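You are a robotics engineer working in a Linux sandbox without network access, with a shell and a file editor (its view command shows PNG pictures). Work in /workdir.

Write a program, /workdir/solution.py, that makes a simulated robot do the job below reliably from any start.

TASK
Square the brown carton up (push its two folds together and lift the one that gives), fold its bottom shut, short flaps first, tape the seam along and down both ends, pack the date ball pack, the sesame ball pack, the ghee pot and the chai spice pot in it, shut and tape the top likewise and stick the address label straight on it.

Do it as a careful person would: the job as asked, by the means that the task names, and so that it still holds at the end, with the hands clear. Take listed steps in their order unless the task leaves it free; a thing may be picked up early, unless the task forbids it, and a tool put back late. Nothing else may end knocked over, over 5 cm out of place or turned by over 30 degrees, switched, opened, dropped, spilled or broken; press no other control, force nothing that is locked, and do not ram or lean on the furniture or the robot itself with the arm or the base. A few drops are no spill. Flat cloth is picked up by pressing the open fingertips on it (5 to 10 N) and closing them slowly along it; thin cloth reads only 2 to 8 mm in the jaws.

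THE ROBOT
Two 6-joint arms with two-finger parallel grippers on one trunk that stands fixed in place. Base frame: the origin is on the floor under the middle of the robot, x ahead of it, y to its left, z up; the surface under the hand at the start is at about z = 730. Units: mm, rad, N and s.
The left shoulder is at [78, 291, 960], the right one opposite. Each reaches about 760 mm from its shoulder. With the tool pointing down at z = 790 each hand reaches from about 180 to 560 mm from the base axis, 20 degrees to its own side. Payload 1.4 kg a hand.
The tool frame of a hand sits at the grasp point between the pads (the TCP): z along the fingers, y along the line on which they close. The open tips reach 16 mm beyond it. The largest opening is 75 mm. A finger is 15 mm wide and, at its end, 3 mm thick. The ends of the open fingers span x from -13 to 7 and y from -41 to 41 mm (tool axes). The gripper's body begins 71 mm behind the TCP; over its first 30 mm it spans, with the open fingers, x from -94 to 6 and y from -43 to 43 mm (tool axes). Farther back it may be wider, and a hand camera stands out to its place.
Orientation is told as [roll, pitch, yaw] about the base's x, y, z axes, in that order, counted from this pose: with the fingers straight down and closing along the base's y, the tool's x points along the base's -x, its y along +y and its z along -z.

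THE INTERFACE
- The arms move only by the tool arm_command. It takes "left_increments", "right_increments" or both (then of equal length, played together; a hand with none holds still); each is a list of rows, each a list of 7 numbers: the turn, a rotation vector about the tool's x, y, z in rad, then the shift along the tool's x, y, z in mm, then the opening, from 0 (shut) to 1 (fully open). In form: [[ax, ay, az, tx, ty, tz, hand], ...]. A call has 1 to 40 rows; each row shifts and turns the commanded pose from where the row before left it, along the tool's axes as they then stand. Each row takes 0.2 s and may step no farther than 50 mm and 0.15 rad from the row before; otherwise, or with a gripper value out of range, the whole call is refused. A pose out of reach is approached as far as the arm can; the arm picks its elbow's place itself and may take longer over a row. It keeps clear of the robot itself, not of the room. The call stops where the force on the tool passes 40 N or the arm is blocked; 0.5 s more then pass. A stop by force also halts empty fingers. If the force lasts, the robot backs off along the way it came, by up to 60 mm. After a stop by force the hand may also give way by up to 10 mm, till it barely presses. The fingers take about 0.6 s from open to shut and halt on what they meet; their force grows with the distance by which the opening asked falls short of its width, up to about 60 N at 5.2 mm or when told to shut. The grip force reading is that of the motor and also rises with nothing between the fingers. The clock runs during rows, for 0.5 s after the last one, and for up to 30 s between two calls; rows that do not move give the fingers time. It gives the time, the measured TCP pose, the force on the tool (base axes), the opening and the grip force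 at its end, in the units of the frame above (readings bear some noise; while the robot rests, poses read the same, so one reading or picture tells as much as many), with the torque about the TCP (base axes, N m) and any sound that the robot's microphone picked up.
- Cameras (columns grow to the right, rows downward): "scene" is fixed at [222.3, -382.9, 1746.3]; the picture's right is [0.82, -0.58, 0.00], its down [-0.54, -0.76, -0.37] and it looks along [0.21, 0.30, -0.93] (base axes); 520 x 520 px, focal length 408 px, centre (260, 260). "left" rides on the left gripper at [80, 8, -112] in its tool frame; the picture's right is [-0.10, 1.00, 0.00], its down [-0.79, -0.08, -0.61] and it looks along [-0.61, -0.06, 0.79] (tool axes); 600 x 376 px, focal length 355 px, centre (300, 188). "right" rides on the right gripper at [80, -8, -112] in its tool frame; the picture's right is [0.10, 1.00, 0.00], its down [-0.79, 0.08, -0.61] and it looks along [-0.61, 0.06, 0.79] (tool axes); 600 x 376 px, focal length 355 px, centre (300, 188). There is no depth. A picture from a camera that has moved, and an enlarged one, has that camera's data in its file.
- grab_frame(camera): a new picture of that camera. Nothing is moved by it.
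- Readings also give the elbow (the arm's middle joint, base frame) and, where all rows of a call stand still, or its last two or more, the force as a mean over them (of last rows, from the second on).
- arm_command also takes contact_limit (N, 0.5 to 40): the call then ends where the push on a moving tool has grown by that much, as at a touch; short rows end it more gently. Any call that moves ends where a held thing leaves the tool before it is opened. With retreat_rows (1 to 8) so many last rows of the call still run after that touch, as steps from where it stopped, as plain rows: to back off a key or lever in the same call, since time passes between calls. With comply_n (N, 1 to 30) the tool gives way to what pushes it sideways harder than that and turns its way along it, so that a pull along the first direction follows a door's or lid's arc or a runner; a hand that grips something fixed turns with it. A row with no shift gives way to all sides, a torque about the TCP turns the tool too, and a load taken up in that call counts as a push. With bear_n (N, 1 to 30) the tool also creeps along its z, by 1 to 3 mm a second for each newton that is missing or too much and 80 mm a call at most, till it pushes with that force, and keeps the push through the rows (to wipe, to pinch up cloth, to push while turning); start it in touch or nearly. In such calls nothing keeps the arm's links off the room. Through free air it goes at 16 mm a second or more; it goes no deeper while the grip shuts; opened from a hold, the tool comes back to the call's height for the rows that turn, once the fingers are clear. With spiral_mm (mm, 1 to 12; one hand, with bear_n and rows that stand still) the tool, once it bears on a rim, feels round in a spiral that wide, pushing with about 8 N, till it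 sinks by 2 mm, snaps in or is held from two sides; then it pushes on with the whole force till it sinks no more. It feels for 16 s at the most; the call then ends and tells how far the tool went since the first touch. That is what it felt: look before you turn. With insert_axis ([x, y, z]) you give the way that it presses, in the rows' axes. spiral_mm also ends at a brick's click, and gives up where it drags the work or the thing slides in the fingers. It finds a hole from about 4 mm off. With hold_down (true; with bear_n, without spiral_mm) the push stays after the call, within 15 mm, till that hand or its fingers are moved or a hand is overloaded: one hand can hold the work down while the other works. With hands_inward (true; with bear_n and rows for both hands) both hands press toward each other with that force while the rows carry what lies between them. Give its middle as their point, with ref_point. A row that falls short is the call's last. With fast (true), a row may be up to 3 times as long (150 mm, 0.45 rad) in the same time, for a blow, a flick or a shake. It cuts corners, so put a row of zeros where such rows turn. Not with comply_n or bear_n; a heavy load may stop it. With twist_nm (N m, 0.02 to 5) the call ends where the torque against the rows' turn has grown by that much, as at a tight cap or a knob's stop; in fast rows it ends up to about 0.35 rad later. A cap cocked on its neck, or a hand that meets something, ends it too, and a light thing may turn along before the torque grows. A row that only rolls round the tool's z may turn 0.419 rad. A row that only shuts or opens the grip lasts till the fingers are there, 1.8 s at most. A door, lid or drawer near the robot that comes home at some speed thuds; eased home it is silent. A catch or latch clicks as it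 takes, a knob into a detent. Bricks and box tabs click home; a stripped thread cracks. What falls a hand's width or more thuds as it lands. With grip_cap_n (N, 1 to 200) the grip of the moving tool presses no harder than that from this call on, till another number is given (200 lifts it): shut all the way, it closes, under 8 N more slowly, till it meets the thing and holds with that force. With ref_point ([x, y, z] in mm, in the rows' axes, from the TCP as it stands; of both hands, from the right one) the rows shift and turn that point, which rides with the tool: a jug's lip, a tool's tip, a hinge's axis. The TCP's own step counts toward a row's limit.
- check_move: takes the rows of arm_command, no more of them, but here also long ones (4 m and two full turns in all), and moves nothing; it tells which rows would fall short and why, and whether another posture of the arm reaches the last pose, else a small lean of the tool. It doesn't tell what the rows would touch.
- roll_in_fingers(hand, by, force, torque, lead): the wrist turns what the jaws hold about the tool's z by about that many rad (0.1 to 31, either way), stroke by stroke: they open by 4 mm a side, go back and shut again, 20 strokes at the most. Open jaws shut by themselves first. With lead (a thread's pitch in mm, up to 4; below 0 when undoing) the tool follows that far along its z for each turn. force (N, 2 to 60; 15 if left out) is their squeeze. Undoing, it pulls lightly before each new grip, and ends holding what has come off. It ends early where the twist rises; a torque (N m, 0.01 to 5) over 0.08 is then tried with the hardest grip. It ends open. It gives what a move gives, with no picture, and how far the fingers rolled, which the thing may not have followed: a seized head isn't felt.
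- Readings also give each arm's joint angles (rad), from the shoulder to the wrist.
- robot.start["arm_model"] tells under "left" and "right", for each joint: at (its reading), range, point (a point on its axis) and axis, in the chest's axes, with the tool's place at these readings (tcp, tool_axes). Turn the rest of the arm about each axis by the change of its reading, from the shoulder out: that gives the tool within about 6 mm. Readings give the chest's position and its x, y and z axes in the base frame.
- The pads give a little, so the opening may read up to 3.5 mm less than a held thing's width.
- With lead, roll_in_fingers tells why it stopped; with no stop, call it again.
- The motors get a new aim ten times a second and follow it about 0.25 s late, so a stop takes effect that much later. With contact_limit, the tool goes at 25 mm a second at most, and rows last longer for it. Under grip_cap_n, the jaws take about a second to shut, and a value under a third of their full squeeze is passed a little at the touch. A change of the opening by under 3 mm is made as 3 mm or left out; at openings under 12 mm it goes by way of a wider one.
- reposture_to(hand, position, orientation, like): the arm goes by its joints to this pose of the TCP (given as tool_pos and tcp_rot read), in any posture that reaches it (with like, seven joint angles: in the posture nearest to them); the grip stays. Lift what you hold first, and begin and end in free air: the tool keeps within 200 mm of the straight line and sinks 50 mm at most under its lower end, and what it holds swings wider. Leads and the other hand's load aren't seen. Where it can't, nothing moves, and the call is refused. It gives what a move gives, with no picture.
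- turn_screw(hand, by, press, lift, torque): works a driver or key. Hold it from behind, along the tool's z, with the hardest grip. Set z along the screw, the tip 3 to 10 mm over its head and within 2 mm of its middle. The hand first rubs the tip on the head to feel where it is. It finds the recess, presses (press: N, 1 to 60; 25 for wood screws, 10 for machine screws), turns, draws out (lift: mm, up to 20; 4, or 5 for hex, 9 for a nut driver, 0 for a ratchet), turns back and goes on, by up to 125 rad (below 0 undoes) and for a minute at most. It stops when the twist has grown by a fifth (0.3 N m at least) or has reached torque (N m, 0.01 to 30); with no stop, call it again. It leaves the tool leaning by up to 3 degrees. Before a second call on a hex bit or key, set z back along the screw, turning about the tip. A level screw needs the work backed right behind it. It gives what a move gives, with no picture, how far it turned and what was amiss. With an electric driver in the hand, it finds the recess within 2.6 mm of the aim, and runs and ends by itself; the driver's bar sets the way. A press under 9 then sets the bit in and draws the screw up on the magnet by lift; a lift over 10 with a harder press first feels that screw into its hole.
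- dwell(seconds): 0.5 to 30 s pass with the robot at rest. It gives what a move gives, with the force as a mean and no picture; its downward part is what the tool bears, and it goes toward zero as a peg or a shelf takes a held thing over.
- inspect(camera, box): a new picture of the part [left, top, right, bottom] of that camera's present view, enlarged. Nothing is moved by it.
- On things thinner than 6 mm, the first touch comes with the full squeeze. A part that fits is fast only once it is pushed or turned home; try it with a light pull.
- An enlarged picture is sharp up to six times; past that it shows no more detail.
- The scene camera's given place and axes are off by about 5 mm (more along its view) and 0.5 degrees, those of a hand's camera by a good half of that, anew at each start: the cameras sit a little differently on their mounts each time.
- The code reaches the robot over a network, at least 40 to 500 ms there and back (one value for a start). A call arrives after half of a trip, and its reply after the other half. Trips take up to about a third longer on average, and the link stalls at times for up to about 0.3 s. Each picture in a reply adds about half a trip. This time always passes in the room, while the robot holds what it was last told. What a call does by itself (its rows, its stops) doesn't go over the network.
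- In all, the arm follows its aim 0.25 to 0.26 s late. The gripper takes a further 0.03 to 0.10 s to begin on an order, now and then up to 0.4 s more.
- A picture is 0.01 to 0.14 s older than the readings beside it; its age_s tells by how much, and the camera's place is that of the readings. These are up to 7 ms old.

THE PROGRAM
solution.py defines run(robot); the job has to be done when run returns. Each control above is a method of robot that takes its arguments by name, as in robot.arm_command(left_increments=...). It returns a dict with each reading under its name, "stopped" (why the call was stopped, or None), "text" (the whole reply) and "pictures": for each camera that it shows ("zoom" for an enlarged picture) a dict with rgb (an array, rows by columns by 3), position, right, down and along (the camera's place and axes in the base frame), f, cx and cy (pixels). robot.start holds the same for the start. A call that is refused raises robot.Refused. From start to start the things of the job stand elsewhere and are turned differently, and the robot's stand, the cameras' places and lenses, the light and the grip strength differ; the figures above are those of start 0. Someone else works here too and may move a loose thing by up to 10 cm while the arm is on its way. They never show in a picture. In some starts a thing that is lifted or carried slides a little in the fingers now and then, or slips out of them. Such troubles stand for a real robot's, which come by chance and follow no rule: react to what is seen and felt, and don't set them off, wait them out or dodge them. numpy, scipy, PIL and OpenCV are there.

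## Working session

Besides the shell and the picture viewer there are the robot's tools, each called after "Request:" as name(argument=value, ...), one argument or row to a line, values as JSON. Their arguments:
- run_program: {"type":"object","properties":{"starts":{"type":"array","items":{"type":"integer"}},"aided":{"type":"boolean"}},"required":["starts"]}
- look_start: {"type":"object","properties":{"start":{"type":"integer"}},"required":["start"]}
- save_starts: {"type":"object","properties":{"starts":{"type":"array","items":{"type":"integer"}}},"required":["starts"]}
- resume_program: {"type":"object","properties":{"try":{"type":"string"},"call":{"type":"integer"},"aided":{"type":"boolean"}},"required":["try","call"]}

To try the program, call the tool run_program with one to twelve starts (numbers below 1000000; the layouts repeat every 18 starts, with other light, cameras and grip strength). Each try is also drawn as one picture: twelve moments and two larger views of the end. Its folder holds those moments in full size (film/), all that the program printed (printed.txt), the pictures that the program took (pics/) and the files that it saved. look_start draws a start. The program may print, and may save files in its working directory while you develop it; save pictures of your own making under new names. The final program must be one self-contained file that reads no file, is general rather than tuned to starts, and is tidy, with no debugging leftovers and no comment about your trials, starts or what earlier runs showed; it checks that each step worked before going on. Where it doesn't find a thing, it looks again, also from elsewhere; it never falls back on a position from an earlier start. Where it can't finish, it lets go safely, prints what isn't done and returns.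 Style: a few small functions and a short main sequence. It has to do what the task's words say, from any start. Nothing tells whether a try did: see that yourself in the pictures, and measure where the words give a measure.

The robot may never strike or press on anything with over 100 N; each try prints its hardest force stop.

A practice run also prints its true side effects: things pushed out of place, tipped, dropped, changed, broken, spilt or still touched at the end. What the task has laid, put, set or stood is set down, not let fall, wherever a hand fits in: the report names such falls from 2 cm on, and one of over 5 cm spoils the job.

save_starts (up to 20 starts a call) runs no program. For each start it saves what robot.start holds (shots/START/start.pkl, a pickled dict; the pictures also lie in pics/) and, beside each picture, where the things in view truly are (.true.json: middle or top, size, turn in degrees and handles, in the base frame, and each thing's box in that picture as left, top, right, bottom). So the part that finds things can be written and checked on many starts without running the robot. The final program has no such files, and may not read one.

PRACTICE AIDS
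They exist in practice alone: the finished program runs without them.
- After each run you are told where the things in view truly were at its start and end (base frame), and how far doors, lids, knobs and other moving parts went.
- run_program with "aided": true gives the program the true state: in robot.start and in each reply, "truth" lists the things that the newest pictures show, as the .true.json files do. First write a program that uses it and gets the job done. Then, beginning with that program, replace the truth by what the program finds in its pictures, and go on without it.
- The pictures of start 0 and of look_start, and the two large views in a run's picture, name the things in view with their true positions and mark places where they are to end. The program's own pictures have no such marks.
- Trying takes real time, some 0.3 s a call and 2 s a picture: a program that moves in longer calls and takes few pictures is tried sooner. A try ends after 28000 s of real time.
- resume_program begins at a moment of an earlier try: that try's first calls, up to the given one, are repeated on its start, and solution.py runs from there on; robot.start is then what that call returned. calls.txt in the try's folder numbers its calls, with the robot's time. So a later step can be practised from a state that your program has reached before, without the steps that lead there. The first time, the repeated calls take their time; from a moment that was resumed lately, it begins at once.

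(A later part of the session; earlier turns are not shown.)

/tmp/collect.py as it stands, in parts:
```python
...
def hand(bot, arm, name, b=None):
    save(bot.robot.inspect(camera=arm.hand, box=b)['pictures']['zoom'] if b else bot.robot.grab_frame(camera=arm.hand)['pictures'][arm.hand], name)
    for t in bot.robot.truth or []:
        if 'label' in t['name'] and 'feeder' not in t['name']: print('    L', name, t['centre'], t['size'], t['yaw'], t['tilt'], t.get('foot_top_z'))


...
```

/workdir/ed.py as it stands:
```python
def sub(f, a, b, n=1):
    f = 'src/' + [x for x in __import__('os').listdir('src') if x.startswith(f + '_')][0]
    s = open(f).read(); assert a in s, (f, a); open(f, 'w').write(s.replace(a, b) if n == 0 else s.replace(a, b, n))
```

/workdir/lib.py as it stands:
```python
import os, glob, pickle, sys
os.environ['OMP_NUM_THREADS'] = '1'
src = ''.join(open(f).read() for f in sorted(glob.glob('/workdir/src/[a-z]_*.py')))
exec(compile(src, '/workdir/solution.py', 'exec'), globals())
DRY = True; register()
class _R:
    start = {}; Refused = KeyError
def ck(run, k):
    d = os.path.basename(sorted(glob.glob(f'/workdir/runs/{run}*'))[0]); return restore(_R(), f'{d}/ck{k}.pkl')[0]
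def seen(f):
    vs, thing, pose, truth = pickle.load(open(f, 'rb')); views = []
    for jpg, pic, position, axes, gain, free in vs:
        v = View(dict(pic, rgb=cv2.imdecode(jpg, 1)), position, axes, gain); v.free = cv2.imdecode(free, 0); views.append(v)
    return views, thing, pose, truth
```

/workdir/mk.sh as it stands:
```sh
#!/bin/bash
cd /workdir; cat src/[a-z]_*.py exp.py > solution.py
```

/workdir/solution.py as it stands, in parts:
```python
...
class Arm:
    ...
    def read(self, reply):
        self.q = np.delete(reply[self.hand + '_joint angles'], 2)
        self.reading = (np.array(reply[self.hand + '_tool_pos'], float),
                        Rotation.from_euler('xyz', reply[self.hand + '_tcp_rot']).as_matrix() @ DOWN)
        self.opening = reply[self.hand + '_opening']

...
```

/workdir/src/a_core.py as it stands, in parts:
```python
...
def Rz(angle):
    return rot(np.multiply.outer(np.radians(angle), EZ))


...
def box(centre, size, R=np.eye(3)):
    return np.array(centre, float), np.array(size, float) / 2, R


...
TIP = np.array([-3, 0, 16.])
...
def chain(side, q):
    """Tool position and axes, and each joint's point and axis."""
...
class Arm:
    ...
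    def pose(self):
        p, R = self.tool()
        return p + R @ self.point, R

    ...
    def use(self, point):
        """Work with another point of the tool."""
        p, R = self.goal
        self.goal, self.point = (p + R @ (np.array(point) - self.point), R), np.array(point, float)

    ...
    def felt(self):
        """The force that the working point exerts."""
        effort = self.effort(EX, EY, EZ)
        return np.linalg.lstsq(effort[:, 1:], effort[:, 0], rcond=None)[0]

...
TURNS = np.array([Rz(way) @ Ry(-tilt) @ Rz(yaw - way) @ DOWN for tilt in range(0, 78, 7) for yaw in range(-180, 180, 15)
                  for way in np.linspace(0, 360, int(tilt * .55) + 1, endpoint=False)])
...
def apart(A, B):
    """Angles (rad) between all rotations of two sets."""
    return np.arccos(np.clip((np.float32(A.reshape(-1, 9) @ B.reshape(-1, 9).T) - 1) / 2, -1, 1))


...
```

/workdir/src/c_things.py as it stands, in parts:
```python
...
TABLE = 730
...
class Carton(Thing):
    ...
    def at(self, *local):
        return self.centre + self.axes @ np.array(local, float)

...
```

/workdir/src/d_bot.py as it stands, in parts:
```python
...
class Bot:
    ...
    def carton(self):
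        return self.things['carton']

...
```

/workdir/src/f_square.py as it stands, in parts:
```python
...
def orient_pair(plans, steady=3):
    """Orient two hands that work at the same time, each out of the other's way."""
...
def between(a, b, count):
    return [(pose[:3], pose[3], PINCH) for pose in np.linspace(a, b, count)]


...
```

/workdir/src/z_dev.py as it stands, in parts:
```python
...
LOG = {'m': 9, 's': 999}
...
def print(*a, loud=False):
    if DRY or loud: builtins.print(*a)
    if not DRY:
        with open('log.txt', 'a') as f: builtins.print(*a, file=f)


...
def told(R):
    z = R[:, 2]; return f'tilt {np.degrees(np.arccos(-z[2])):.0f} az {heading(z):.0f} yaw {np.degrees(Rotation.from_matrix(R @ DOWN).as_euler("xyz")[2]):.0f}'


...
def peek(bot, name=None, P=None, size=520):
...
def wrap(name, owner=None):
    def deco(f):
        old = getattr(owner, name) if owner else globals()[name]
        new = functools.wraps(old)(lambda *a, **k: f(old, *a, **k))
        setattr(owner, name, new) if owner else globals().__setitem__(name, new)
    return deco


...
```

```bash
cd /workdir && cat src/i_pack.py src/j_label.py src/k_main.py src/z_dev.py; cat r.sh f.sh /tmp/each.py
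```

```text
# ---------------------------------------------------------------- packing

FLOOR = -44


def stow_ways(bot, thing, at, turn, xs, y, floor, yaws):
    """Down between the flaps, leaning as the hand needs room; at the end the thing is almost level."""
    carton, ways = bot.carton, []
    length, width, height = thing.size
    boxes = bot.boxes('carton', 'table', thing.name) + carton.boxes()[:8]
    for h in (130 - floor + 15, 110 - floor * .75, 75 - floor * .5, 40 - floor * .25, 25, 0):
        free = h / 160
        leans = np.linspace(-1, 1, 5)
        x, dy, lean, pitch, yaw = grid(xs, (0, -y * free / 2), leans * (13 + 12 * free), leans * (450 / length + 4 + 22 * free), yaws)
        axes = carton.axes @ Rx(lean) @ Ry(pitch) @ Rz(yaw)
        low = abs(axes[:, 2]) @ thing.size / 2
        centres = carton.centre + np.column_stack([x, y + dy, floor + low + h]) @ carton.axes.T
        ways.append(dict(p=centres + axes @ at, turns=axes @ turn, boxes=boxes, grip=(width + 3) / 75,
                         cost=(low - height / 2) / (4 if h == 0 else 40)))
    return ways


def plan_packing(bot, thing, side, floor):
    """The hold that serves both to take a thing and to stow it."""
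    left, plans = bot.left, []
    length, width, height = thing.size
    round_ = length == width
    left.use(np.zeros(3))
    for tilt in ((0, 15, 30, 42) if round_ else (25, 32, 39, 46)):
        turn = Ry(-tilt) @ DOWN
        at = np.array([0 if round_ else length / 2 - 14, 0, height / 2 - 19]) - turn @ TIP * [not round_, 0, 1]
        axes = thing.axes @ Rz(np.arange(0, 360, 15 if round_ else 180))
        take = [dict(p=thing.centre + axes @ at + h * EZ, turns=axes @ turn, grip=(width + 20) / 75, boxes=bot.boxes(thing.name, 'board'))
                for h in (60, 0)]
        cost = orient(left, take, steady=50)
        hold(left, thing, at, turn)
        stow = stow_ways(bot, thing, at, turn, (0, 20, 40) if round_ else (-22, -12, 0), 32 * side, floor,
                         range(0, 360, 20) if round_ else (176, 180, 184))
        plans.append((cost + orient(left, stow), take, stow, (at, turn)))
        let_go(left)
    return min(plans, key=lambda plan: plan[0])[1:]


def pack(bot, name):
    """The packs go side by side on the floor, the pots on them."""
    left, carton, thing, number = bot.left, bot.carton, bot.things[name], GOODS.index(name)
    floor, width, chosen = FLOOR + 38 * (number > 1), thing.size[1], {}

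    def plan():
        take, chosen['stow'], chosen['hold'] = plan_packing(bot, thing, (1, -1)[number % 2], floor)
        return {left: take}
    bot.follow({left: approach(bot, thing, plan)[left][1:]}, 1.5, 12)
    stow, (at, turn) = chosen['stow'], chosen['hold']
    bot.jaws(left, 0, 18)
    if abs(left.opening - width) > 5:
        raise Failed(f'the {name} is not in the fingers')
    del bot.things[name]
    hold(left, thing, at, turn)
    bot.go(left, 15, p=left.goal[0] + 70 * EZ)
    bot.travel(left, stow[0]['p'], stow[0]['R'])
    bot.follow({left: [dict(way, grip=0) for way in stow]}, 2.5, 12)
    let_go(left)
    axes = left.goal[1] @ turn.T
    thing.pose = np.r_[(left.goal[0] - axes @ at)[:2], carton.centre[2] + floor + thing.size[2] / 2, heading(axes[:, 0])]
    bot.jaws(left, width + 12)
    bot.follow({left: [dict(p=way['p'], R=way['R']) for way in stow[-2::-1]]}, 5, 12)
    bot.things[name] = thing


def pull_packs(bot):
    """Draw both packs toward the left end, where the hand had no room for them, so that the right flap can fold in."""
    carton, left = bot.carton, bot.left
    left.use(TIP)
    tilt, yaw = grid(range(30, 60, 4), (176, 180, 184))
    boxes = bot.boxes('carton', 'table', *GOODS[:2]) + carton.boxes()[:8]
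    stops = ((-90, 150), (-95, 100), (-99, 50), (-101, 5), (-101, -24), (-84, -24), (-68, -24), (-76, -20), (-80, 20), (-85, 80), (-85, 150))
    ways = [dict(p=carton.at(x, 0, z), grip=56 / 75, boxes=boxes) for x, z in stops]
    orient(left, ways, carton.axes @ Rz(yaw) @ Ry(-tilt) @ DOWN)
    bot.start({left: ways})
    bot.follow({left: ways[1:]}, 2.5, 12)
    for name, side in zip(GOODS, (1, -1)):
        bot.things[name].pose = np.append(carton.at(8, 32 * side, FLOOR + 19), carton.pose[3])


# ---------------------------------------------------------------- the label

PINCHED = 13                 # how far the fingertips reach onto the label's end
LABEL_SIDE = -31             # from the seam to the label's middle


def label_turn(way, pitch, skew, roll):
    """Tool axes for holding a label that runs this way and slopes down by `pitch`; it bends only about its width."""
    return Rz(way) @ Ry(pitch) @ Rz(skew) @ Ry(-90) @ Rz(roll) @ DOWN


def plan_label(bot, label):
    carton, left, plans = bot.carton, bot.left, []
    seam, boxes = -carton.axes[:, 0], bot.boxes()
    end, far = label.centre + (PINCHED - 57) * label.axes[:, 0], carton.at(-52, LABEL_SIDE, HALF_HEIGHT)
    for pitch, skew, roll in zip(*grid((8, 16, 24, 32), range(-60, 16, 15), (90, -90))):
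        R = label_turn(label.pose[3], pitch, skew, roll)
        take = [dict(p=end - d * R[:, 2] + h * EZ, R=R, grip=.36, boxes=boxes) for d, h in ((40, 6), (15, 0), (0, 0))]
        R = label_turn(heading(seam), 30, skew, roll)
        lay = [dict(p=far - (114 - PINCHED) * arc(slope, seam, -EZ) + h * EZ, R=R, grip=0, boxes=boxes)
               for slope, h in ((38, 22), (38, 0), (28, 0), (17, 0), (6, 0))]
        cost = pitch / 12 + sum(risk(left.margin(w['p'], w['R']), left.slack(**w)) for w in (take[0], take[-1], lay[0], lay[-1]))
        plans.append((cost, take, lay))
    return min(plans, key=lambda plan: plan[0])[1:]


def dab(bot, spots):
    """Press the label on with the right fingertips, spot by spot; wiping would drag the carton along."""
    carton, right = bot.carton, bot.right
    right.use(TIP)
    ways = [dict(p=carton.at(x, LABEL_SIDE + y, HALF_HEIGHT + 1 + h), force=-f * EZ, bear=EZ * (f > 0), grip=0,
                 boxes=bot.boxes(), others=bot.other(right)) for x, y in spots for h, f in ((14, 0), (0, 8))]
    orient(right, ways, steady=30)
    bot.travel(right, ways[0]['p'] + 20 * EZ, ways[0]['R'], 0)
    for above, on in zip(ways[::2], ways[1::2]):
        if right.force.any():
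            bot.go(right, 6, p=right.goal[0] + 14 * EZ, force=0)
        bot.follow({right: [above]})
        bot.go(right, 5, **on)


def stick_label(bot):
    left, label, chosen = bot.left, bot.things['label'], {}
    label.solids = label.solids[:1]
    left.use(TIP)

    def plan():
        take, chosen['lay'] = plan_label(bot, label)
        return {left: take}
    take, lay = approach(bot, label, plan)[left], chosen['lay']
    bot.follow({left: take[1:]}, 1.5)
    bot.go(left, grip=0)
    bot.move({left: [dict(p=take[-1]['p'] + h * EZ - d * label.axes[:, 0]) for d, h in ((3, 20), (12, 50), (25, 95))]}, 5)
    left.held = np.array([(*(TIP + (d * label.axes @ Ry(10)[:, 0]) @ take[0]['R']), 30) for d in (30, 60, 85)])
    bot.start({left: lay})
    let_go(left)
    bot.follow({left: lay[1:]}, 2, 5)
    dab(bot, [(-42, 0), (-10, 0)])
    bot.go(left, p=left.goal[0] + 6 * EZ, grip=12 / 75)
    bot.follow({left: [dict(p=left.goal[0] - d * left.goal[1][:, 2]) for d in (15, 30, 45)]}, 3, 4)
    bot.park(left)
    back_off(bot, bot.right, by=20)
    dab(bot, [(20, 0), (46, 24), (46, -24), (0, -24), (-42, -24), (-42, 24), (0, 24)])
    back_off(bot, bot.right)
    bot.park()


# ---------------------------------------------------------------- the job

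def relook(bot):
    bot.park()
    return locate(bot, bot.carton)


SHUT = [('fold the short flaps', fold_short_flaps), ('look', relook), ('fold the near flap', fold_near_flap), ('fold the far flap', fold_far_flap),
        ('look', relook), ('straighten', straighten), ('tape', tape_seam), ('look', relook)]
STEPS = [('find the things', survey), ('clear gun', clear_gun), ('square the carton', square), ('turn gun', turn_gun), ('choose', choose_station), ('lay ready', lay_ready),
         ('crease left', lambda bot: crease_short_flap(bot, bot.left)), ('crease right', lambda bot: crease_short_flap(bot, bot.right)),
         ('stand up', stand_up), *SHUT, ('turn over', turn_over), ('straighten', straighten),
         *((name, functools.partial(pack, name=name)) for name in GOODS[:2]), ('pull', pull_packs),
         *((name, functools.partial(pack, name=name)) for name in GOODS[2:]), *SHUT, ('gun back', return_gun), ('look', relook), ('label', stick_label)]


# ================================================================ development harness
import sys, types, pickle, time, traceback, glob, json
from PIL import Image
np.set_printoptions(precision=1, suppress=True, linewidth=200)
DRY, VERBOSE = False, 1
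LOG = {'m': 9, 's': 999}
import builtins


def print(*a, loud=False):
    if DRY or loud: builtins.print(*a)
    if not DRY:
        with open('log.txt', 'a') as f: builtins.print(*a, file=f)


class Proxy:
    def __init__(s, robot):
        s.robot, s.start, s.n, s.Refused, s.truth, s.last = robot, robot.start, 0, robot.Refused, robot.start.get('truth'), robot.start
        s.known = {t['name']: t for t in s.truth or []}

    def __getattr__(s, name):
        def call(**k):
            r = getattr(s.robot, name)(**k); s.n += 1
            if r.get('pictures'):
                s.truth = r.get('truth'); s.known.update({t['name']: t for t in s.truth or []})
            if name == 'arm_command':
                s.last = r
                for l in r['text'].split('\n'):
                    if l and not l.startswith(('clock', 'left_', 'right_', 'chest', 'left joints', 'right joints', 'stops so far')) and l.strip() != 'heard: rip':
                        print('  !!', s.n, l[:150])
            return r
        return call


def register():
    m = types.ModuleType('sol'); m.__dict__.update(globals()); sys.modules['sol'] = m
    mine = Bot.__module__
    for v in list(globals().values()):
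        if isinstance(v, type) and v.__module__ == mine: v.__module__ = 'sol'


def keep(bot, k):
    d = {k: v for k, v in bot.__dict__.items() if k not in ('robot', 'views')}
    pickle.dump((d, bot.robot.n, k), open(f'ck{k}.pkl', 'wb'))


def restore(robot, f):
    bot = Bot.__new__(Bot); d, n, k = pickle.load(open('/workdir/runs/' + f, 'rb'))
    bot.__dict__.update(d); bot.robot = Proxy(robot); bot.robot.n = n
    if 'carton' in bot.things and not isinstance(bot.carton, Carton): bot.carton.__dict__.setdefault('angle', 2)
    return bot, k


def told(R):
    z = R[:, 2]; return f'tilt {np.degrees(np.arccos(-z[2])):.0f} az {heading(z):.0f} yaw {np.degrees(Rotation.from_matrix(R @ DOWN).as_euler("xyz")[2]):.0f}'


def show(bot, *arms, tag=''):
    for a in arms:
        p, R = a.pose(); print('   ', bot.robot.n, tag, a.hand[0], p, 'e', p - a.goal[0], np.degrees(rotvec(R @ a.goal[1].T)), 'F', a.felt(), 'o', a.opening)


def report(arm, ways):
    for w in ways:
        print('   ', arm.hand[0], w['p'], told(w['R']), f"m {arm.margin(w['p'], w['R'], w.get('force', np.zeros(3))):.2f} s {arm.slack(**w):.0f}")


def marked(bot, v):
    im = np.ascontiguousarray(v.picture['rgb']).copy()
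    for a in bot.arms:
        tcp, R = a.tool()
        for s in (1, -1):
            P = tcp + np.array([(x, s * (a.opening / 2 + y), z) for x, y, z in ((5, 7, -8), (3, 3, 16), (-9, 3, 16), (-32, 7, -8))]) @ R.T
            if ((P - v.position) @ v.axes[:, 2]).min() > 20: cv2.polylines(im, [np.int32(v.project(P) * 16)], False, (0, 255, 255), 1, cv2.LINE_AA, 4)
    return im


def peek(bot, name=None, P=None, size=520):
    if DRY: return
    P = np.array(P if P is not None else bot.carton.centre + 30 * EZ if 'carton' in bot.things else (450, -150, 800), float)
    v = View(bot.scene, *bot.scene_camera(bot.scene)); (x, y), k = v.project(P), size / 2 * v.scale(P)
    p = bot.robot.inspect(camera='scene', box=[int(max(0, x - k)), int(max(0, y - k)), int(min(520, x + k)), int(min(520, y + k))])['pictures']['zoom']
    if name: Image.fromarray(marked(bot, View(p, *bot.scene_camera(p)))).save(name + '.png')
    state(bot, name or '')


def handpic(bot, arm, name):
    if not DRY: Image.fromarray(marked(bot, bot.hand_view(arm))).save(name + '.png')


def true_carton(bot):
    c = bot.carton; T = {t['name'][13:]: t for t in bot.robot.truth or [] if t['name'].startswith('brown carton')}
    A, B, F = [], [], []
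    for w, (kind, side) in dict(front=(1, -1), back=(1, 1), left=(0, -1), right=(0, 1)).items():
        for e, end in dict(bottom=-1, top=1).items():
            t = T.get(f'{w} {e} flap')
            if t: A.append(np.eye(3)[kind] * side * WALLS[kind] + end * HINGES[kind] * EZ); B.append(t['pivot']); F.append((A[-1], t['now']))
        t = T.get(f'{w} wall' if w != 'front' else '')
        if t: A.append(np.eye(3)[kind] * side * WALLS[kind]); B.append(t['centre'])
    if len(A) < 4 or np.linalg.svd(np.array(A) - np.mean(A, 0))[1][1] < 20: return
    A, B = np.array(A), np.array(B); best = None
    for m in (1, -1):
        R, res = Rotation.align_vectors(B - B.mean(0), (A - A.mean(0)) * [m, 1, 1])
        res += .01 * norm(B.mean(0) - R.apply(A.mean(0) * [m, 1, 1]) - c.centre)
        if best is None or res < best[0] - 1e-6: best = res, R.as_matrix(), m
    res, R, m = best; centre = B.mean(0) - R @ (A.mean(0) * [m, 1, 1])
    S = np.diag(np.sign(np.diag(R.T @ c.axes))); S[1, 1] = S[0, 0] * S[2, 2]; angles = {}
    for a, now in F:
        v = S @ (a * [m, 1, 1]); kind = int(v[1] != 0); angles[int(np.sign(v[2])), kind, int(np.sign(v[kind]))] = now
    return centre, R @ S, angles, T.get('left wall', T.get('right wall', {})).get('now')


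def state(bot, tag=''):
    if DRY or not bot.robot.truth or 'carton' not in bot.things: return
    if not isinstance(bot.carton, Carton):
        print('  T', bot.robot.n, tag, [(t['name'][13:17], t.get('now', (t.get('centre'), t.get('yaw')))) for t in bot.robot.truth if t['name'] in ('brown carton', 'brown carton left wall')]); return
    x = true_carton(bot)
    if not x: return
    centre, R, A, wall = x; c = bot.carton
    f = lambda e: ' '.join(f'{A[e, k, s]:.0f}' if (e, k, s) in A else '?' for k in (0, 1) for s in (1, -1))
    o = f'  T {bot.robot.n} {tag} c{np.round(centre).astype(int)} d{np.round((centre - c.centre) @ Rz(c.pose[3])).astype(int)} r{np.round(np.degrees(rotvec(R @ c.axes.T))).astype(int)} w{wall} up[{f(1)}] dn[{f(-1)}]'
    for t in bot.robot.truth:
        if t['name'].endswith(('pack', 'pot', 'address label')) and 'centre' in t:
            p = (np.array(t['centre']) - centre) @ R
            if abs(p[0]) < 130 and abs(p[1]) < 90 and abs(p[2]) < 100:
                o += f"\n       {t['name'][:5]} {np.round(p).astype(int)} y{round((t['yaw'] - heading(R[:, 0]) + 45) % 90 - 45)} t{t['tilt']}"
    print(o)


def wrap(name, owner=None):
    def deco(f):
        old = getattr(owner, name) if owner else globals()[name]
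        new = functools.wraps(old)(lambda *a, **k: f(old, *a, **k))
        setattr(owner, name, new) if owner else globals().__setitem__(name, new)
    return deco


@wrap('glance')
def _(old, bot, shapes, arms, reach, turn):
    if DRY:
        bot.things[shapes[0].name] = DRYPICK(shapes); bot.views = []; return True
    before = shapes[0].pose; LOG['fits'] = []; r = old(bot, shapes, arms, reach, turn)
    k = int(np.argmax([f[1] for f in LOG['fits']])); pose, score, sure = LOG['fits'][k]; thing = shapes[k]
    o = f'  see {bot.robot.n} {thing.name[:6]} sure {sure:.1f} {np.round(pose).astype(int)} moved {np.round(pose - before).astype(int)}'
    if len(shapes) > 1: o += f" best {k} {getattr(thing, 'angle', '')} of {[round(float(f[1])) for f in LOG['fits']]}"
    t = [t for t in bot.robot.known.values() if t['name'] in (thing.name, 'address ' + thing.name, 'order ' + thing.name) and 'centre' in t]
    if t and thing.name != 'leaflet': o += f" true-seen {np.round(t[0]['centre'] - pose[:3]).astype(int)} {(t[0]['yaw'] - pose[3] + 45) % 90 - 45:.0f}"
    if VERBOSE > 0 or not r: print(o + ('' if r else ' NOT FOUND'))
    if thing.name == 'carton' and VERBOSE > 0: state(bot)
    tiles = []
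    pickle.dump(([(cv2.imencode('.jpg', v.picture['rgb'], [1, 97])[1], {k: v.picture[k] for k in ('f', 'cx', 'cy')}, v.position, v.axes, v.gain, cv2.imencode('.png', v.free)[1]) for v in bot.views], thing, pose, bot.robot.truth), open(f'see{bot.robot.n}.pkl', 'wb'))
    for v in bot.views:
        im = np.ascontiguousarray(v.picture['rgb']).copy(); im[v.free == 0] //= 2
        for corners, _ in thing.faces:
            P = corners @ Rz(pose[3]).T + pose[:3]
            if ((P - v.position) @ v.axes[:, 2]).min() > 20: cv2.polylines(im, [np.int32(v.project(P) * 16)], True, (0, 255, 0), 1, cv2.LINE_AA, 4)
        tiles.append(cv2.resize(im, (int(im.shape[1] * 400 / im.shape[0]), 400), interpolation=cv2.INTER_AREA))
    Image.fromarray(np.hstack(tiles)).save(f"fit{bot.robot.n}.jpg", quality=88)
    return r


def DRYPICK(shapes):
    return shapes[-2] if hasattr(shapes[0], 'angle') and len(shapes) > 1 else shapes[0]


@wrap('fit')
def _(old, views, thing, reach, turn):
    LOG.setdefault('fits', []).append(old(views, thing, reach, turn))
    return LOG['fits'][-1]


@wrap('adjust')
def _(old, bot, prints, matches):
    r = old(bot, prints, matches); print('  cal', [len(m) for m in matches.values()], f'rms {r:.2f}')
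    for a in bot.arms: print('     ', np.degrees(a.errors[:6]), a.errors[6:9], np.degrees(a.errors[9:11]))
    return r


@wrap('move', Bot)
def _(old, bot, plans, *a, **k):
    for arm, ways in plans.items():
        for w in ways:
            if 'R' in w and 'p' in w:
                m = float(arm.margin(w['p'], w['R'], w.get('force', arm.force) * np.ones(3)))
                if m < LOG['m']: LOG['m'], LOG['mw'] = m, arm.hand[0] + str(np.round(w['p']).astype(int))
                if 'boxes' in w:
                    s = float(arm.slack(**dict(w, force=w.get('force', arm.force) * np.ones(3))))
                    if s < LOG['s']: LOG['s'], LOG['sw'] = s, arm.hand[0] + str(np.round(w['p']).astype(int))
    r = old(bot, plans, *a, **k)
    if VERBOSE > 1: show(bot, *plans)
    return r


@wrap('route')
def _(old, arm, p, R, boxes, others):
    ways = old(arm, p, R, boxes, others); at, turn = (np.array([w[k] for w in ways]) for k in 'pR'); balls = arm.balls(at, turn)
    g = np.minimum(gaps(balls, boxes).min(-1), gaps(balls, (), others).min(-1) + 25)[:-1]
    if len(g) and g.min() < LOG.get('g', 999): LOG['g'], LOG['gw'] = g.min(), arm.hand[0] + str(np.round(at[g.argmin()]).astype(int))
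    return ways


def steps(robot, first=0, last=99, ck=None, pics=True, before=None):
    register()
    bot, first = restore(robot, ck) if ck else (Bot(Proxy(robot)), first)
    LOG['n'] = lambda: bot
    if before: before(bot)
    for k, (name, step) in list(enumerate(STEPS))[first:last + 1]:
        keep(bot, k); LOG.update(m=9, s=999, g=999, mw='', sw='', gw=''); t, n = time.process_time(), bot.robot.n
        try:
            step(bot); ok = True
        except Failed as e:
            print('  FAILED', e, [f'{f.name}:{f.lineno}' for f in traceback.extract_tb(e.__traceback__) if f.name not in ('<lambda>', '_')][1:], 'step', k, loud=True); ok = False
            show(bot, *bot.arms)
        except Exception:
            print(traceback.format_exc()[-700:], loud=True); ok = False
        flag = '<<<' if LOG['m'] < .03 or LOG['s'] < -6 or LOG['g'] < 3 else ''
        if VERBOSE >= 0 or flag or not ok:
            print(f"#{k} {name} @{n} t{bot.robot.last.get('clock', 0):.0f} cpu {time.process_time() - t:.0f} m {LOG['m']:.2f}{LOG['mw'] * int(LOG['m'] < .06)} s {LOG['s']:.0f}{LOG['sw'] * int(LOG['s'] < 0)} g {LOG['g']:.0f}{LOG['gw'] * int(LOG['g'] < 10)} {flag}",
                  *([f'rips {bot.heard.count("rip")} snaps {bot.heard.count("snap")}'] if 'tape' in name else []))
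        if (pics and name not in ('look', 'choose', 'straighten')) or not ok: peek(bot, f's{k}')
        if not ok: break
    else:
        keep(bot, k + 1); print('END', k + 1, '@', bot.robot.n, loud=True)
    return bot
#!/bin/bash
# r.sh run first last [verbose] [extra-file]: resume from a step
cd /workdir; d=$(basename $(ls -d runs/$1* | head -1))
{ echo; echo; [ -n "$5" ] && cat $5; echo "def run(robot):"; echo "    global VERBOSE"; echo "    VERBOSE = ${4:-1}"; echo "    steps(robot, 0, $3, '$d/ck$2.pkl', before=globals().get('before'))"; } > exp.py; ./mk.sh
python3 - <<E
import pickletools,pickle,sys,types
class U(pickle.Unpickler):
    def find_class(s,m,n): return type(n,(),{}) if m=='sol' else super().find_class(m,n)
print('$d', U(open('runs/$d/ck$2.pkl','rb')).load()[1])
E
#!/bin/bash
# f.sh last [extra]: fresh run
cd /workdir; { echo; echo; [ -n "$2" ] && cat $2; echo "def run(robot):"; echo "    steps(robot, 0, $1, before=globals().get('before'))"; } > exp.py; ./mk.sh
@wrap('move', Bot)
def _(old, bot, plans, *a, **k):
    r = old(bot, plans, *a, **k)
    if any(arm.force.any() for arm in bot.arms) or LOG.get('was'):
        print('  ', bot.robot.n, *[f'{a.hand[0]} {np.round(a.pose()[0]).astype(int)} e{np.round(a.pose()[0] - a.goal[0]).astype(int)} F{a.felt()}' for a in plans]); peek(bot, f'm{bot.robot.n}', size=460)
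    LOG['was'] = any(arm.force.any() for arm in bot.arms)
    return r
```

```bash
cd /workdir && cat ed.py && python3 - <<'E'
from ed import sub
sub('a', '''    A waypoint may bring its own `turns`, with a `p` and a `cost` for each. Returns the cost of the choice."""''',
'''    A waypoint may bring its own `turns`, with a `p` and a `cost` for each, and the `axes` in which the tool
    is to stay steady. Returns the cost of the choice."""''')
sub('a', '''        if layers:
            turn = apart(Rs, layers[-1][1])
''', '''        local = way.get('axes', np.eye(3)).T @ Rs
        if layers:
            turn = apart(local, before)
''')
sub('a', '''        total, middle = cost, way['p'].reshape(-1, 3).mean(0)
''', '''        total, middle, before = cost, way['p'].reshape(-1, 3).mean(0), local
''')
sub('f', '''        plans[arm] = []
        for middle, yaw, force, off in stops:
            out = arm.side * Rz(yaw)[:, 0]
            flush = np.maximum(.2 - abs(out @ TURNS)[:, :2].min(1), 0)
            plans[arm].append(dict(p=middle + (114 + off) * out, force=-force * out, bear=out * (force > 0), grip=0, out=out, cost=10 * flush + 3 * np.maximum(abs(TURNS[:, :, 2] @ out) - .6, 0),
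                                   boxes=bot.boxes('carton') + [box(middle, (220, *room), Rz(yaw))]))
    for way in itertools.chain(*orient_pair(plans, steady=20).values()):
''', '''        plans[arm] = []
        for middle, yaw, force, off in stops:
            out = arm.side * Rz(yaw)[:, 0]
            plans[arm].append(dict(p=middle + (114 + off) * out, force=-force * out, bear=out * (force > 0), grip=0, out=out,
                                   axes=Rz(yaw), turns=Rz(yaw) @ TURNS, cost=10 * flush + 3 * head_on,
                                   boxes=bot.boxes('carton') + [box(middle, (220, *room), Rz(yaw))]))
    for way in itertools.chain(*orient_pair(plans, steady=40).values()):
''')
sub('f', '''    plans = {}
    for arm in bot.arms:
        arm.use(TIP)
        plans[arm] = []
''', '''    plans, flush, head_on = {}, np.maximum(.2 - abs(TURNS[:, 0, :2]).min(1), 0), np.maximum(abs(TURNS[:, 0, 2]) - .6, 0)
    for arm in bot.arms:
        arm.use(TIP)
        plans[arm] = []
''')
sub('f', '''carton.at(0, 0, 22), carton.pose[3])
        high, over = start + [*(-15 * carton.axes[:2, 2]), 106, 0], np.array([x, y, TABLE + 178, yaw])
        return between(start, high, 5) + between(high, over, 4)[1:] + [(np.array([x, y, TABLE + z]), yaw, 4) for z in (160, 148)]''',
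'''carton.at(0, 0, 28), carton.pose[3])
        high, over = start + [*(-15 * carton.axes[:2, 2]), 110, 0], np.array([x, y, TABLE + 184, yaw])
        return between(start, high, 5) + between(high, over, 4)[1:] + [(np.array([x, y, TABLE + z]), yaw, 4) for z in (166, 153)]''')
E
cat > /tmp/each2.py <<'E'
@wrap('move', Bot)
def _(old, bot, plans, *a, **k):
    r = old(bot, plans, *a, **k)
    if any(arm.force.any() for arm in bot.arms) or LOG.get('was'):
        print('  ', bot.robot.n, *[f'{a.hand[0]} {np.round(a.pose()[0]).astype(int)} {told(a.goal[1])} F{a.felt()}' for a in plans]); peek(bot, f'm{bot.robot.n}', size=460)
    LOG['was'] = any(arm.force.any() for arm in bot.arms)
    return r
E
./r.sh 080_start0 8 8 1 /tmp/each2.py
```

```text
def sub(f, a, b, n=1):
    f = 'src/' + [x for x in __import__('os').listdir('src') if x.startswith(f + '_')][0]
    s = open(f).read(); assert a in s, (f, a); open(f, 'w').write(s.replace(a, b) if n == 0 else s.replace(a, b, n))
080_start0 230
```

Request:
resume_program(
  try="080_start0",
  call=230,
  aided=true,
)

```text
start 0: the program ran to its end; ended at 577 s after 37 calls; force stops 0; side effects: none; picture: runs/089_start0/film.png
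truly, at the start (base frame, mm): brown carton middle [407.0, -113.0, 732.0], turned -91.0 degrees; date ball pack middle [558.0, 227.0, 761.0], turned -75.0 degrees; brown carton inside top [362.0, -112.0, 808.0], turned -91.0 degrees; sesame ball pack middle [476.0, 205.0, 761.0], turned -75.0 degrees; ghee pot middle [373.0, 224.0, 763.0], turned -75.0 degrees; chai spice pot middle [396.0, 137.0, 761.0], turned -75.0 degrees; address label middle [694.0, -15.0, 805.0], turned -72.0 degrees; brown carton left bottom flap middle [323.0, -77.0, 738.0], turned to 0.0 degrees (shut 90.0, open 0.0); brown carton front bottom flap middle [318.0, -112.0, 732.0], turned to 0.0 degrees (shut 90.0, open 0.0); brown carton left wall middle [408.0, -78.0, 738.0], turned to 2.0 degrees (shut 90.0, open 0.0); brown carton back bottom flap middle [316.0, -262.0, 741.0], turned to 0.0 degrees (shut 90.0, open 0.0); brown carton back wall middle [405.0, -263.0, 741.0], turned to 178.0 degrees (shut 90.0, open 0.0); brown carton left top flap middle [493.0, -79.0, 738.0], turned to 0.0 degrees (shut 90.0, open 0.0); brown carton front top flap middle [496.0, -115.0, 732.0], turned to 0.0 degrees (shut 90.0, open 0.0); order board middle [461.0, 201.0, 736.0], turned -75.0 degrees; brown carton back top flap middle [493.0, -265.0, 741.0], turned to 0.0 degrees (shut 90.0, open 0.0)
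truly, at the end (base frame, mm): brown carton middle [399.0, -159.0, 856.0], turned -43.0 degrees; date ball pack middle [558.0, 227.0, 761.0], turned -75.0 degrees; brown carton inside top [451.0, -103.0, 901.0], turned -43.0 degrees; sesame ball pack middle [476.0, 205.0, 761.0], turned -75.0 degrees; ghee pot middle [373.0, 224.0, 763.0], turned -75.0 degrees; chai spice pot middle [396.0, 137.0, 761.0], turned -75.0 degrees; address label middle [694.0, -15.0, 805.0], turned -72.0 degrees; order board middle [461.0, 201.0, 736.0], turned -75.0 degrees
truly, parts that move: brown carton left bottom flap turns from 90 (shut) to 0 (open) degrees: 0 at the start, 0 to 36.3 on the way, 36.2 at the end; brown carton front bottom flap turns from 90 (shut) to 0 (open) degrees: 0 at the start, -2.1 to 0 on the way, -2.1 at the end; brown carton left wall turns from 90 (shut) to 0 (open) degrees: 2 at the start, 2 to 83.1 on the way, 83.1 at the end; brown carton back bottom flap turns from 90 (shut) to 0 (open) degrees: 0 at the start, -1.8 to 0 on the way, -1.7 at the end; brown carton back wall turns from 90 (shut) to 0 (open) degrees: 178 at the start, 96.9 to 178 on the way, 96.9 at the end; brown carton left top flap turns from 90 (shut) to 0 (open) degrees: 0 at the start, 0 to 0 on the way, 0 at the end; brown carton front top flap turns from 90 (shut) to 0 (open) degrees: 0 at the start, 0 to 1.2 on the way, 1.2 at the end; brown carton back top flap turns from 90 (shut) to 0 (open) degrees: 0 at the start, 0 to 0.3 on the way, 0.3 at the end
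END 9 @ 267
```

```bash
cd /workdir && cat runs/089_start0/log.txt | cut -c1-220; grep -n "def .*seen\|def things\|def sheet\|def tile" -A3 lib.py plot.py | head -40; cat dry.py
```

```text
  see 237 carton sure 1.4 [ 425 -118  809  109] moved [ 7 -4  0 -1]
  T 237  c[ 421 -113  809] d[6 2 0] r[2 1 0] w83.0 up[36 34 -2 -2] dn[0 -0 ? 0]
   241 l [366 -15 809] tilt 35 az -71 yaw 31 F[ 1.7 -5.4 -1.2] r [ 441 -237  812] tilt 63 az 58 yaw -3 F[-0.3  5.3 -0.4]
  T 242 m241 c[ 426 -122  809] d[-4  0  0] r[2 1 1] w83.1 up[36 34 -2 -2] dn[0 -0 ? 0]
   243 l [366 -14 830] tilt 35 az -71 yaw 31 F[ 1.7 -3.5  1.3] r [ 442 -235  835] tilt 63 az 58 yaw -3 F[-1.5  4.7  0.8]
  T 244 m243 c[ 426 -120  826] d[-3  0 17] r[-2  8  2] w83.1 up[36 34 -2 -2] dn[0 -0 ? 0]
   245 l [370 -12 857] tilt 35 az -71 yaw 31 F[ 1.4 -3.3  1.5] r [ 447 -235  863] tilt 63 az 58 yaw -3 F[-1.3  4.9  0.5]
  T 246 m245 c[ 429 -119  847] d[-2 -3 38] r[-6 20  2] w83.1 up[36 34 -2 -2] dn[0 -0 ? ?]
   247 l [374 -12 883] tilt 35 az -71 yaw 31 F[ 1.  -2.5  2.2] r [ 451 -233  890] tilt 63 az 58 yaw -3 F[-1.3  4.6  0.6]
  T 248 m247 c[ 429 -118  866] d[-2 -3 57] r[-11  35   2] w83.1 up[36 34 -2 -2] dn[0 -0 ? ?]
   249 l [376 -10 910] tilt 35 az -71 yaw 31 F[ 1.3 -3.1  2.1] r [ 455 -232  917] tilt 63 az 58 yaw -3 F[-1.4  4.6  0.7]
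  T 250 m249 c[ 402 -127  883] d[-2 25 74] r[ 26 -70  -2] w83.1 up[0 -0 ? ?] dn[36 34 -2 -2]
   251 l [378 -11 913] tilt 35 az -62 yaw 40 F[ 2.4 -4.2  0.6] r [ 486 -220  919] tilt 63 az 66 yaw 6 F[-1.8  5.1  0.5]
  T 252 m251 c[ 427 -120  883] d[-3 -1 74] r[-33  81   8] w83.1 up[36 34 -2 -2] dn[0 -0 ? ?]
   253 l [377 -14 910] tilt 35 az -53 yaw 49 F[ 3.1 -3.6  0.4] r [ 516 -204  917] tilt 63 az 75 yaw 15 F[-2.6  4.4  0.3]
  T 254 m253 c[ 442 -114  881] d[ -3 -17  72] r[-40  79  15] w83.1 up[36 34 -2 -2] dn[0 -0 ? ?]
   255 l [378 -19 910] tilt 35 az -45 yaw 58 F[ 3.4 -2.9  0.3] r [ 544 -185  916] tilt 63 az 84 yaw 24 F[-2.7  3.7  0.4]
  T 256 m255 c[ 457 -109  880] d[ -2 -33  71] r[ 50 -77  19] w83.1 up[0 -0 ? ?] dn[36 34 -2 -2]
   257 l [377 -19 896] tilt 35 az -45 yaw 58 F[ 3.3 -3.6 -1.3] r [ 544 -185  898] tilt 63 az 84 yaw 24 F[-1.8  3.2  0.4]
  T 258 m257 c[ 456 -109  865] d[ -2 -32  56] r[ 50 -76  18] w83.1 up[0 -0 ? ?] dn[36 34 -2 -2]
   259 l [377 -19 885] tilt 35 az -45 yaw 58 F[ 4.  -4.7 -2.4] r [ 544 -184  890] tilt 63 az 84 yaw 24 F[-1.9  3.3 -0.4]
  T 260 m259 c[ 457 -109  857] d[ -3 -33  48] r[ 49 -76  20] w83.1 up[0 -0 ? ?] dn[36 34 -2 -2]
   261 l [377 -18 881] tilt 35 az -45 yaw 58 F[ 0.3 -0.8 -0.8] r [ 546 -186  887] tilt 63 az 84 yaw 24 F[ 0.5  0.5 -0.5]
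  T 262 m261 c[ 457 -109  856] d[ -2 -33  47] r[-48  77  21] w83.1 up[36 34 -2 -2] dn[0 -0 ? ?]
  see 266 carton sure 1.4 [ 448 -103  856  137] moved [-2 -3  0  1]
#8 stand up @230 t575 cpu 17 m 0.16 s 3 g 20 
END 9 @ 267
lib.py:10:def seen(f):
lib.py-11-    vs, thing, pose, truth = pickle.load(open(f, 'rb')); views = []
lib.py-12-    for jpg, pic, position, axes, gain, free in vs:
lib.py-13-        v = View(dict(pic, rgb=cv2.imdecode(jpg, 1)), position, axes, gain); v.free = cv2.imdecode(free, 0); views.append(v)
--
plot.py:3:def things(N):
plot.py-4-    L = LAY[N]; out = {}
plot.py-5-    for t, n in ((leaflet(), 'leaflet'), (address_label(), 'label'), (ball_pack(GOODS[0], 'purple'), 0), (ball_pack(GOODS[1], 'orange'), 0), (flat_carton(), 'flat carton'), (tape_gun(), 0), (order_board(), 0), (pot(GOODS[2], 'cream', 42, .07), 0), (pot(GOODS[3], 'green', 38, .04), 0)):
plot.py-6-        t.pose = np.array(L[n or t.name], float); out[t.name] = t
--
plot.py:9:def tile(N, extra=()):
plot.py-10-    im = np.full((270, 400, 3), 255, np.uint8)
plot.py-11-    for x in range(200, 900, 100): cv2.polylines(im, [px(np.array([(x, 480), (x, -800)]))], False, (225,) * 3)
plot.py-12-    for y in range(-700, 500, 100): cv2.polylines(im, [px(np.array([(0, y), (900, y)]))], False, (160,) * 3 if y == 0 else (225,) * 3)
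--
plot.py:17:def sheet(T): Image.fromarray(np.vstack([np.hstack((T + [T[0] * 0] * 3)[i:i + 4]) for i in range(0, len(T), 4)])).save('v/a.png')
plot.py-18-if __name__ == '__main__': sheet([tile(N) for N in range(18)])
"""Dry run of the steps against an ideal robot; no physics.  dry.py first-last layouts..."""
import sys, pickle, numpy as np, os, time
os.chdir('/workdir'); import glob; src = ''.join(open(f).read() for f in sorted(glob.glob('src/[a-z]_*.py'))); LAY = pickle.load(open('v/lay.pkl', 'rb'))
first, last = map(int, sys.argv[1].split('-'))
for N in map(int, sys.argv[2:]):
    os.makedirs(f'/tmp/dry/{N}', exist_ok=True); os.chdir(f'/tmp/dry/{N}')
    G = {'__name__': 'dry'}; exec(compile(src, '/workdir/solution.py', 'exec'), G); G['DRY'] = True; G['VERBOSE'] = int(os.environ.get('V', 0))
    class Fake:
        Refused = KeyError
        def __init__(s): s.start = pickle.load(open(f'/workdir/shots/{N}/start.pkl', 'rb')); s.rows = 0
        def reply(s, **k):
            bot = G['LOG']['n'](); r = dict(s.start); r['text'] = 'clock: 0'; r['stopped'] = None; r['truth'] = None
            s.rows += max([len(v) for n, v in k.items() if 'increments' in n] + [0]) + 4; r['clock'] = round(s.rows * .2)
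            for a in bot.arms:
                q = a.motors(*a.goal, a.force)[0]; p, R = G['chain'](a.side, q)[:2]
                r[a.hand + '_joint angles'] = np.insert(q, 2, 0); r[a.hand + '_tool_pos'] = p; r[a.hand + '_tcp_rot'] = G['Rotation'].from_matrix(R @ G['DOWN']).as_euler('xyz')
                w = 0
                for t in bot.things.values():
                    if np.linalg.norm(t.centre - a.goal[0]) < 70 and t.name.endswith(('pack', 'pot', 'gun')): w = 22 if 'gun' in t.name else t.size[1] - 1
                r[a.hand + '_opening'] = max(75 * a.grip, w, getattr(s, a.hand + 'w') if a.mass else 0); s.__dict__[a.hand + 'w'] = r[a.hand + '_opening']
            r['pictures'] = {k: s.start['pictures']['scene'] for k in ('zoom', 'scene', 'left', 'right')}
            return r
        def __getattr__(s, n): return s.reply
    def survey(bot):
        L, g = LAY[N], G
        for t, n in ((g['leaflet'](), 'leaflet'), (g['address_label'](), 'label'), (g['ball_pack'](g['GOODS'][0], 'purple'), 0), (g['ball_pack'](g['GOODS'][1], 'orange'), 0),
                     (g['flat_carton'](), 'flat carton'), (g['tape_gun'](), 0), (g['order_board'](), 0), (g['pot'](g['GOODS'][2], 'cream', 42, .07), 0), (g['pot'](g['GOODS'][3], 'green', 38, .04), 0)):
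            t.pose = np.array(L[n or t.name], float); bot.things[t.name] = t
        bot.gun_home = bot.things['tape gun'].pose; bot.park()
    G['STEPS'][0] = 'survey', survey
    if os.path.exists('/workdir/dry_hooks.py'): exec(open('/workdir/dry_hooks.py').read(), G)
    print('=== layout', N); t = time.time()
    bot = G['steps'](Fake(), 0, last, ck=f'../../tmp/dry/{N}/ck{first}.pkl' if first else None)
    print('station', getattr(bot, 'station', None), 'real', round(time.time() - t))
```

```bash
cd /workdir
./f.sh 34 && python3 -c "import ast;ast.parse(open('solution.py').read())"
```

```text
(no output)
```

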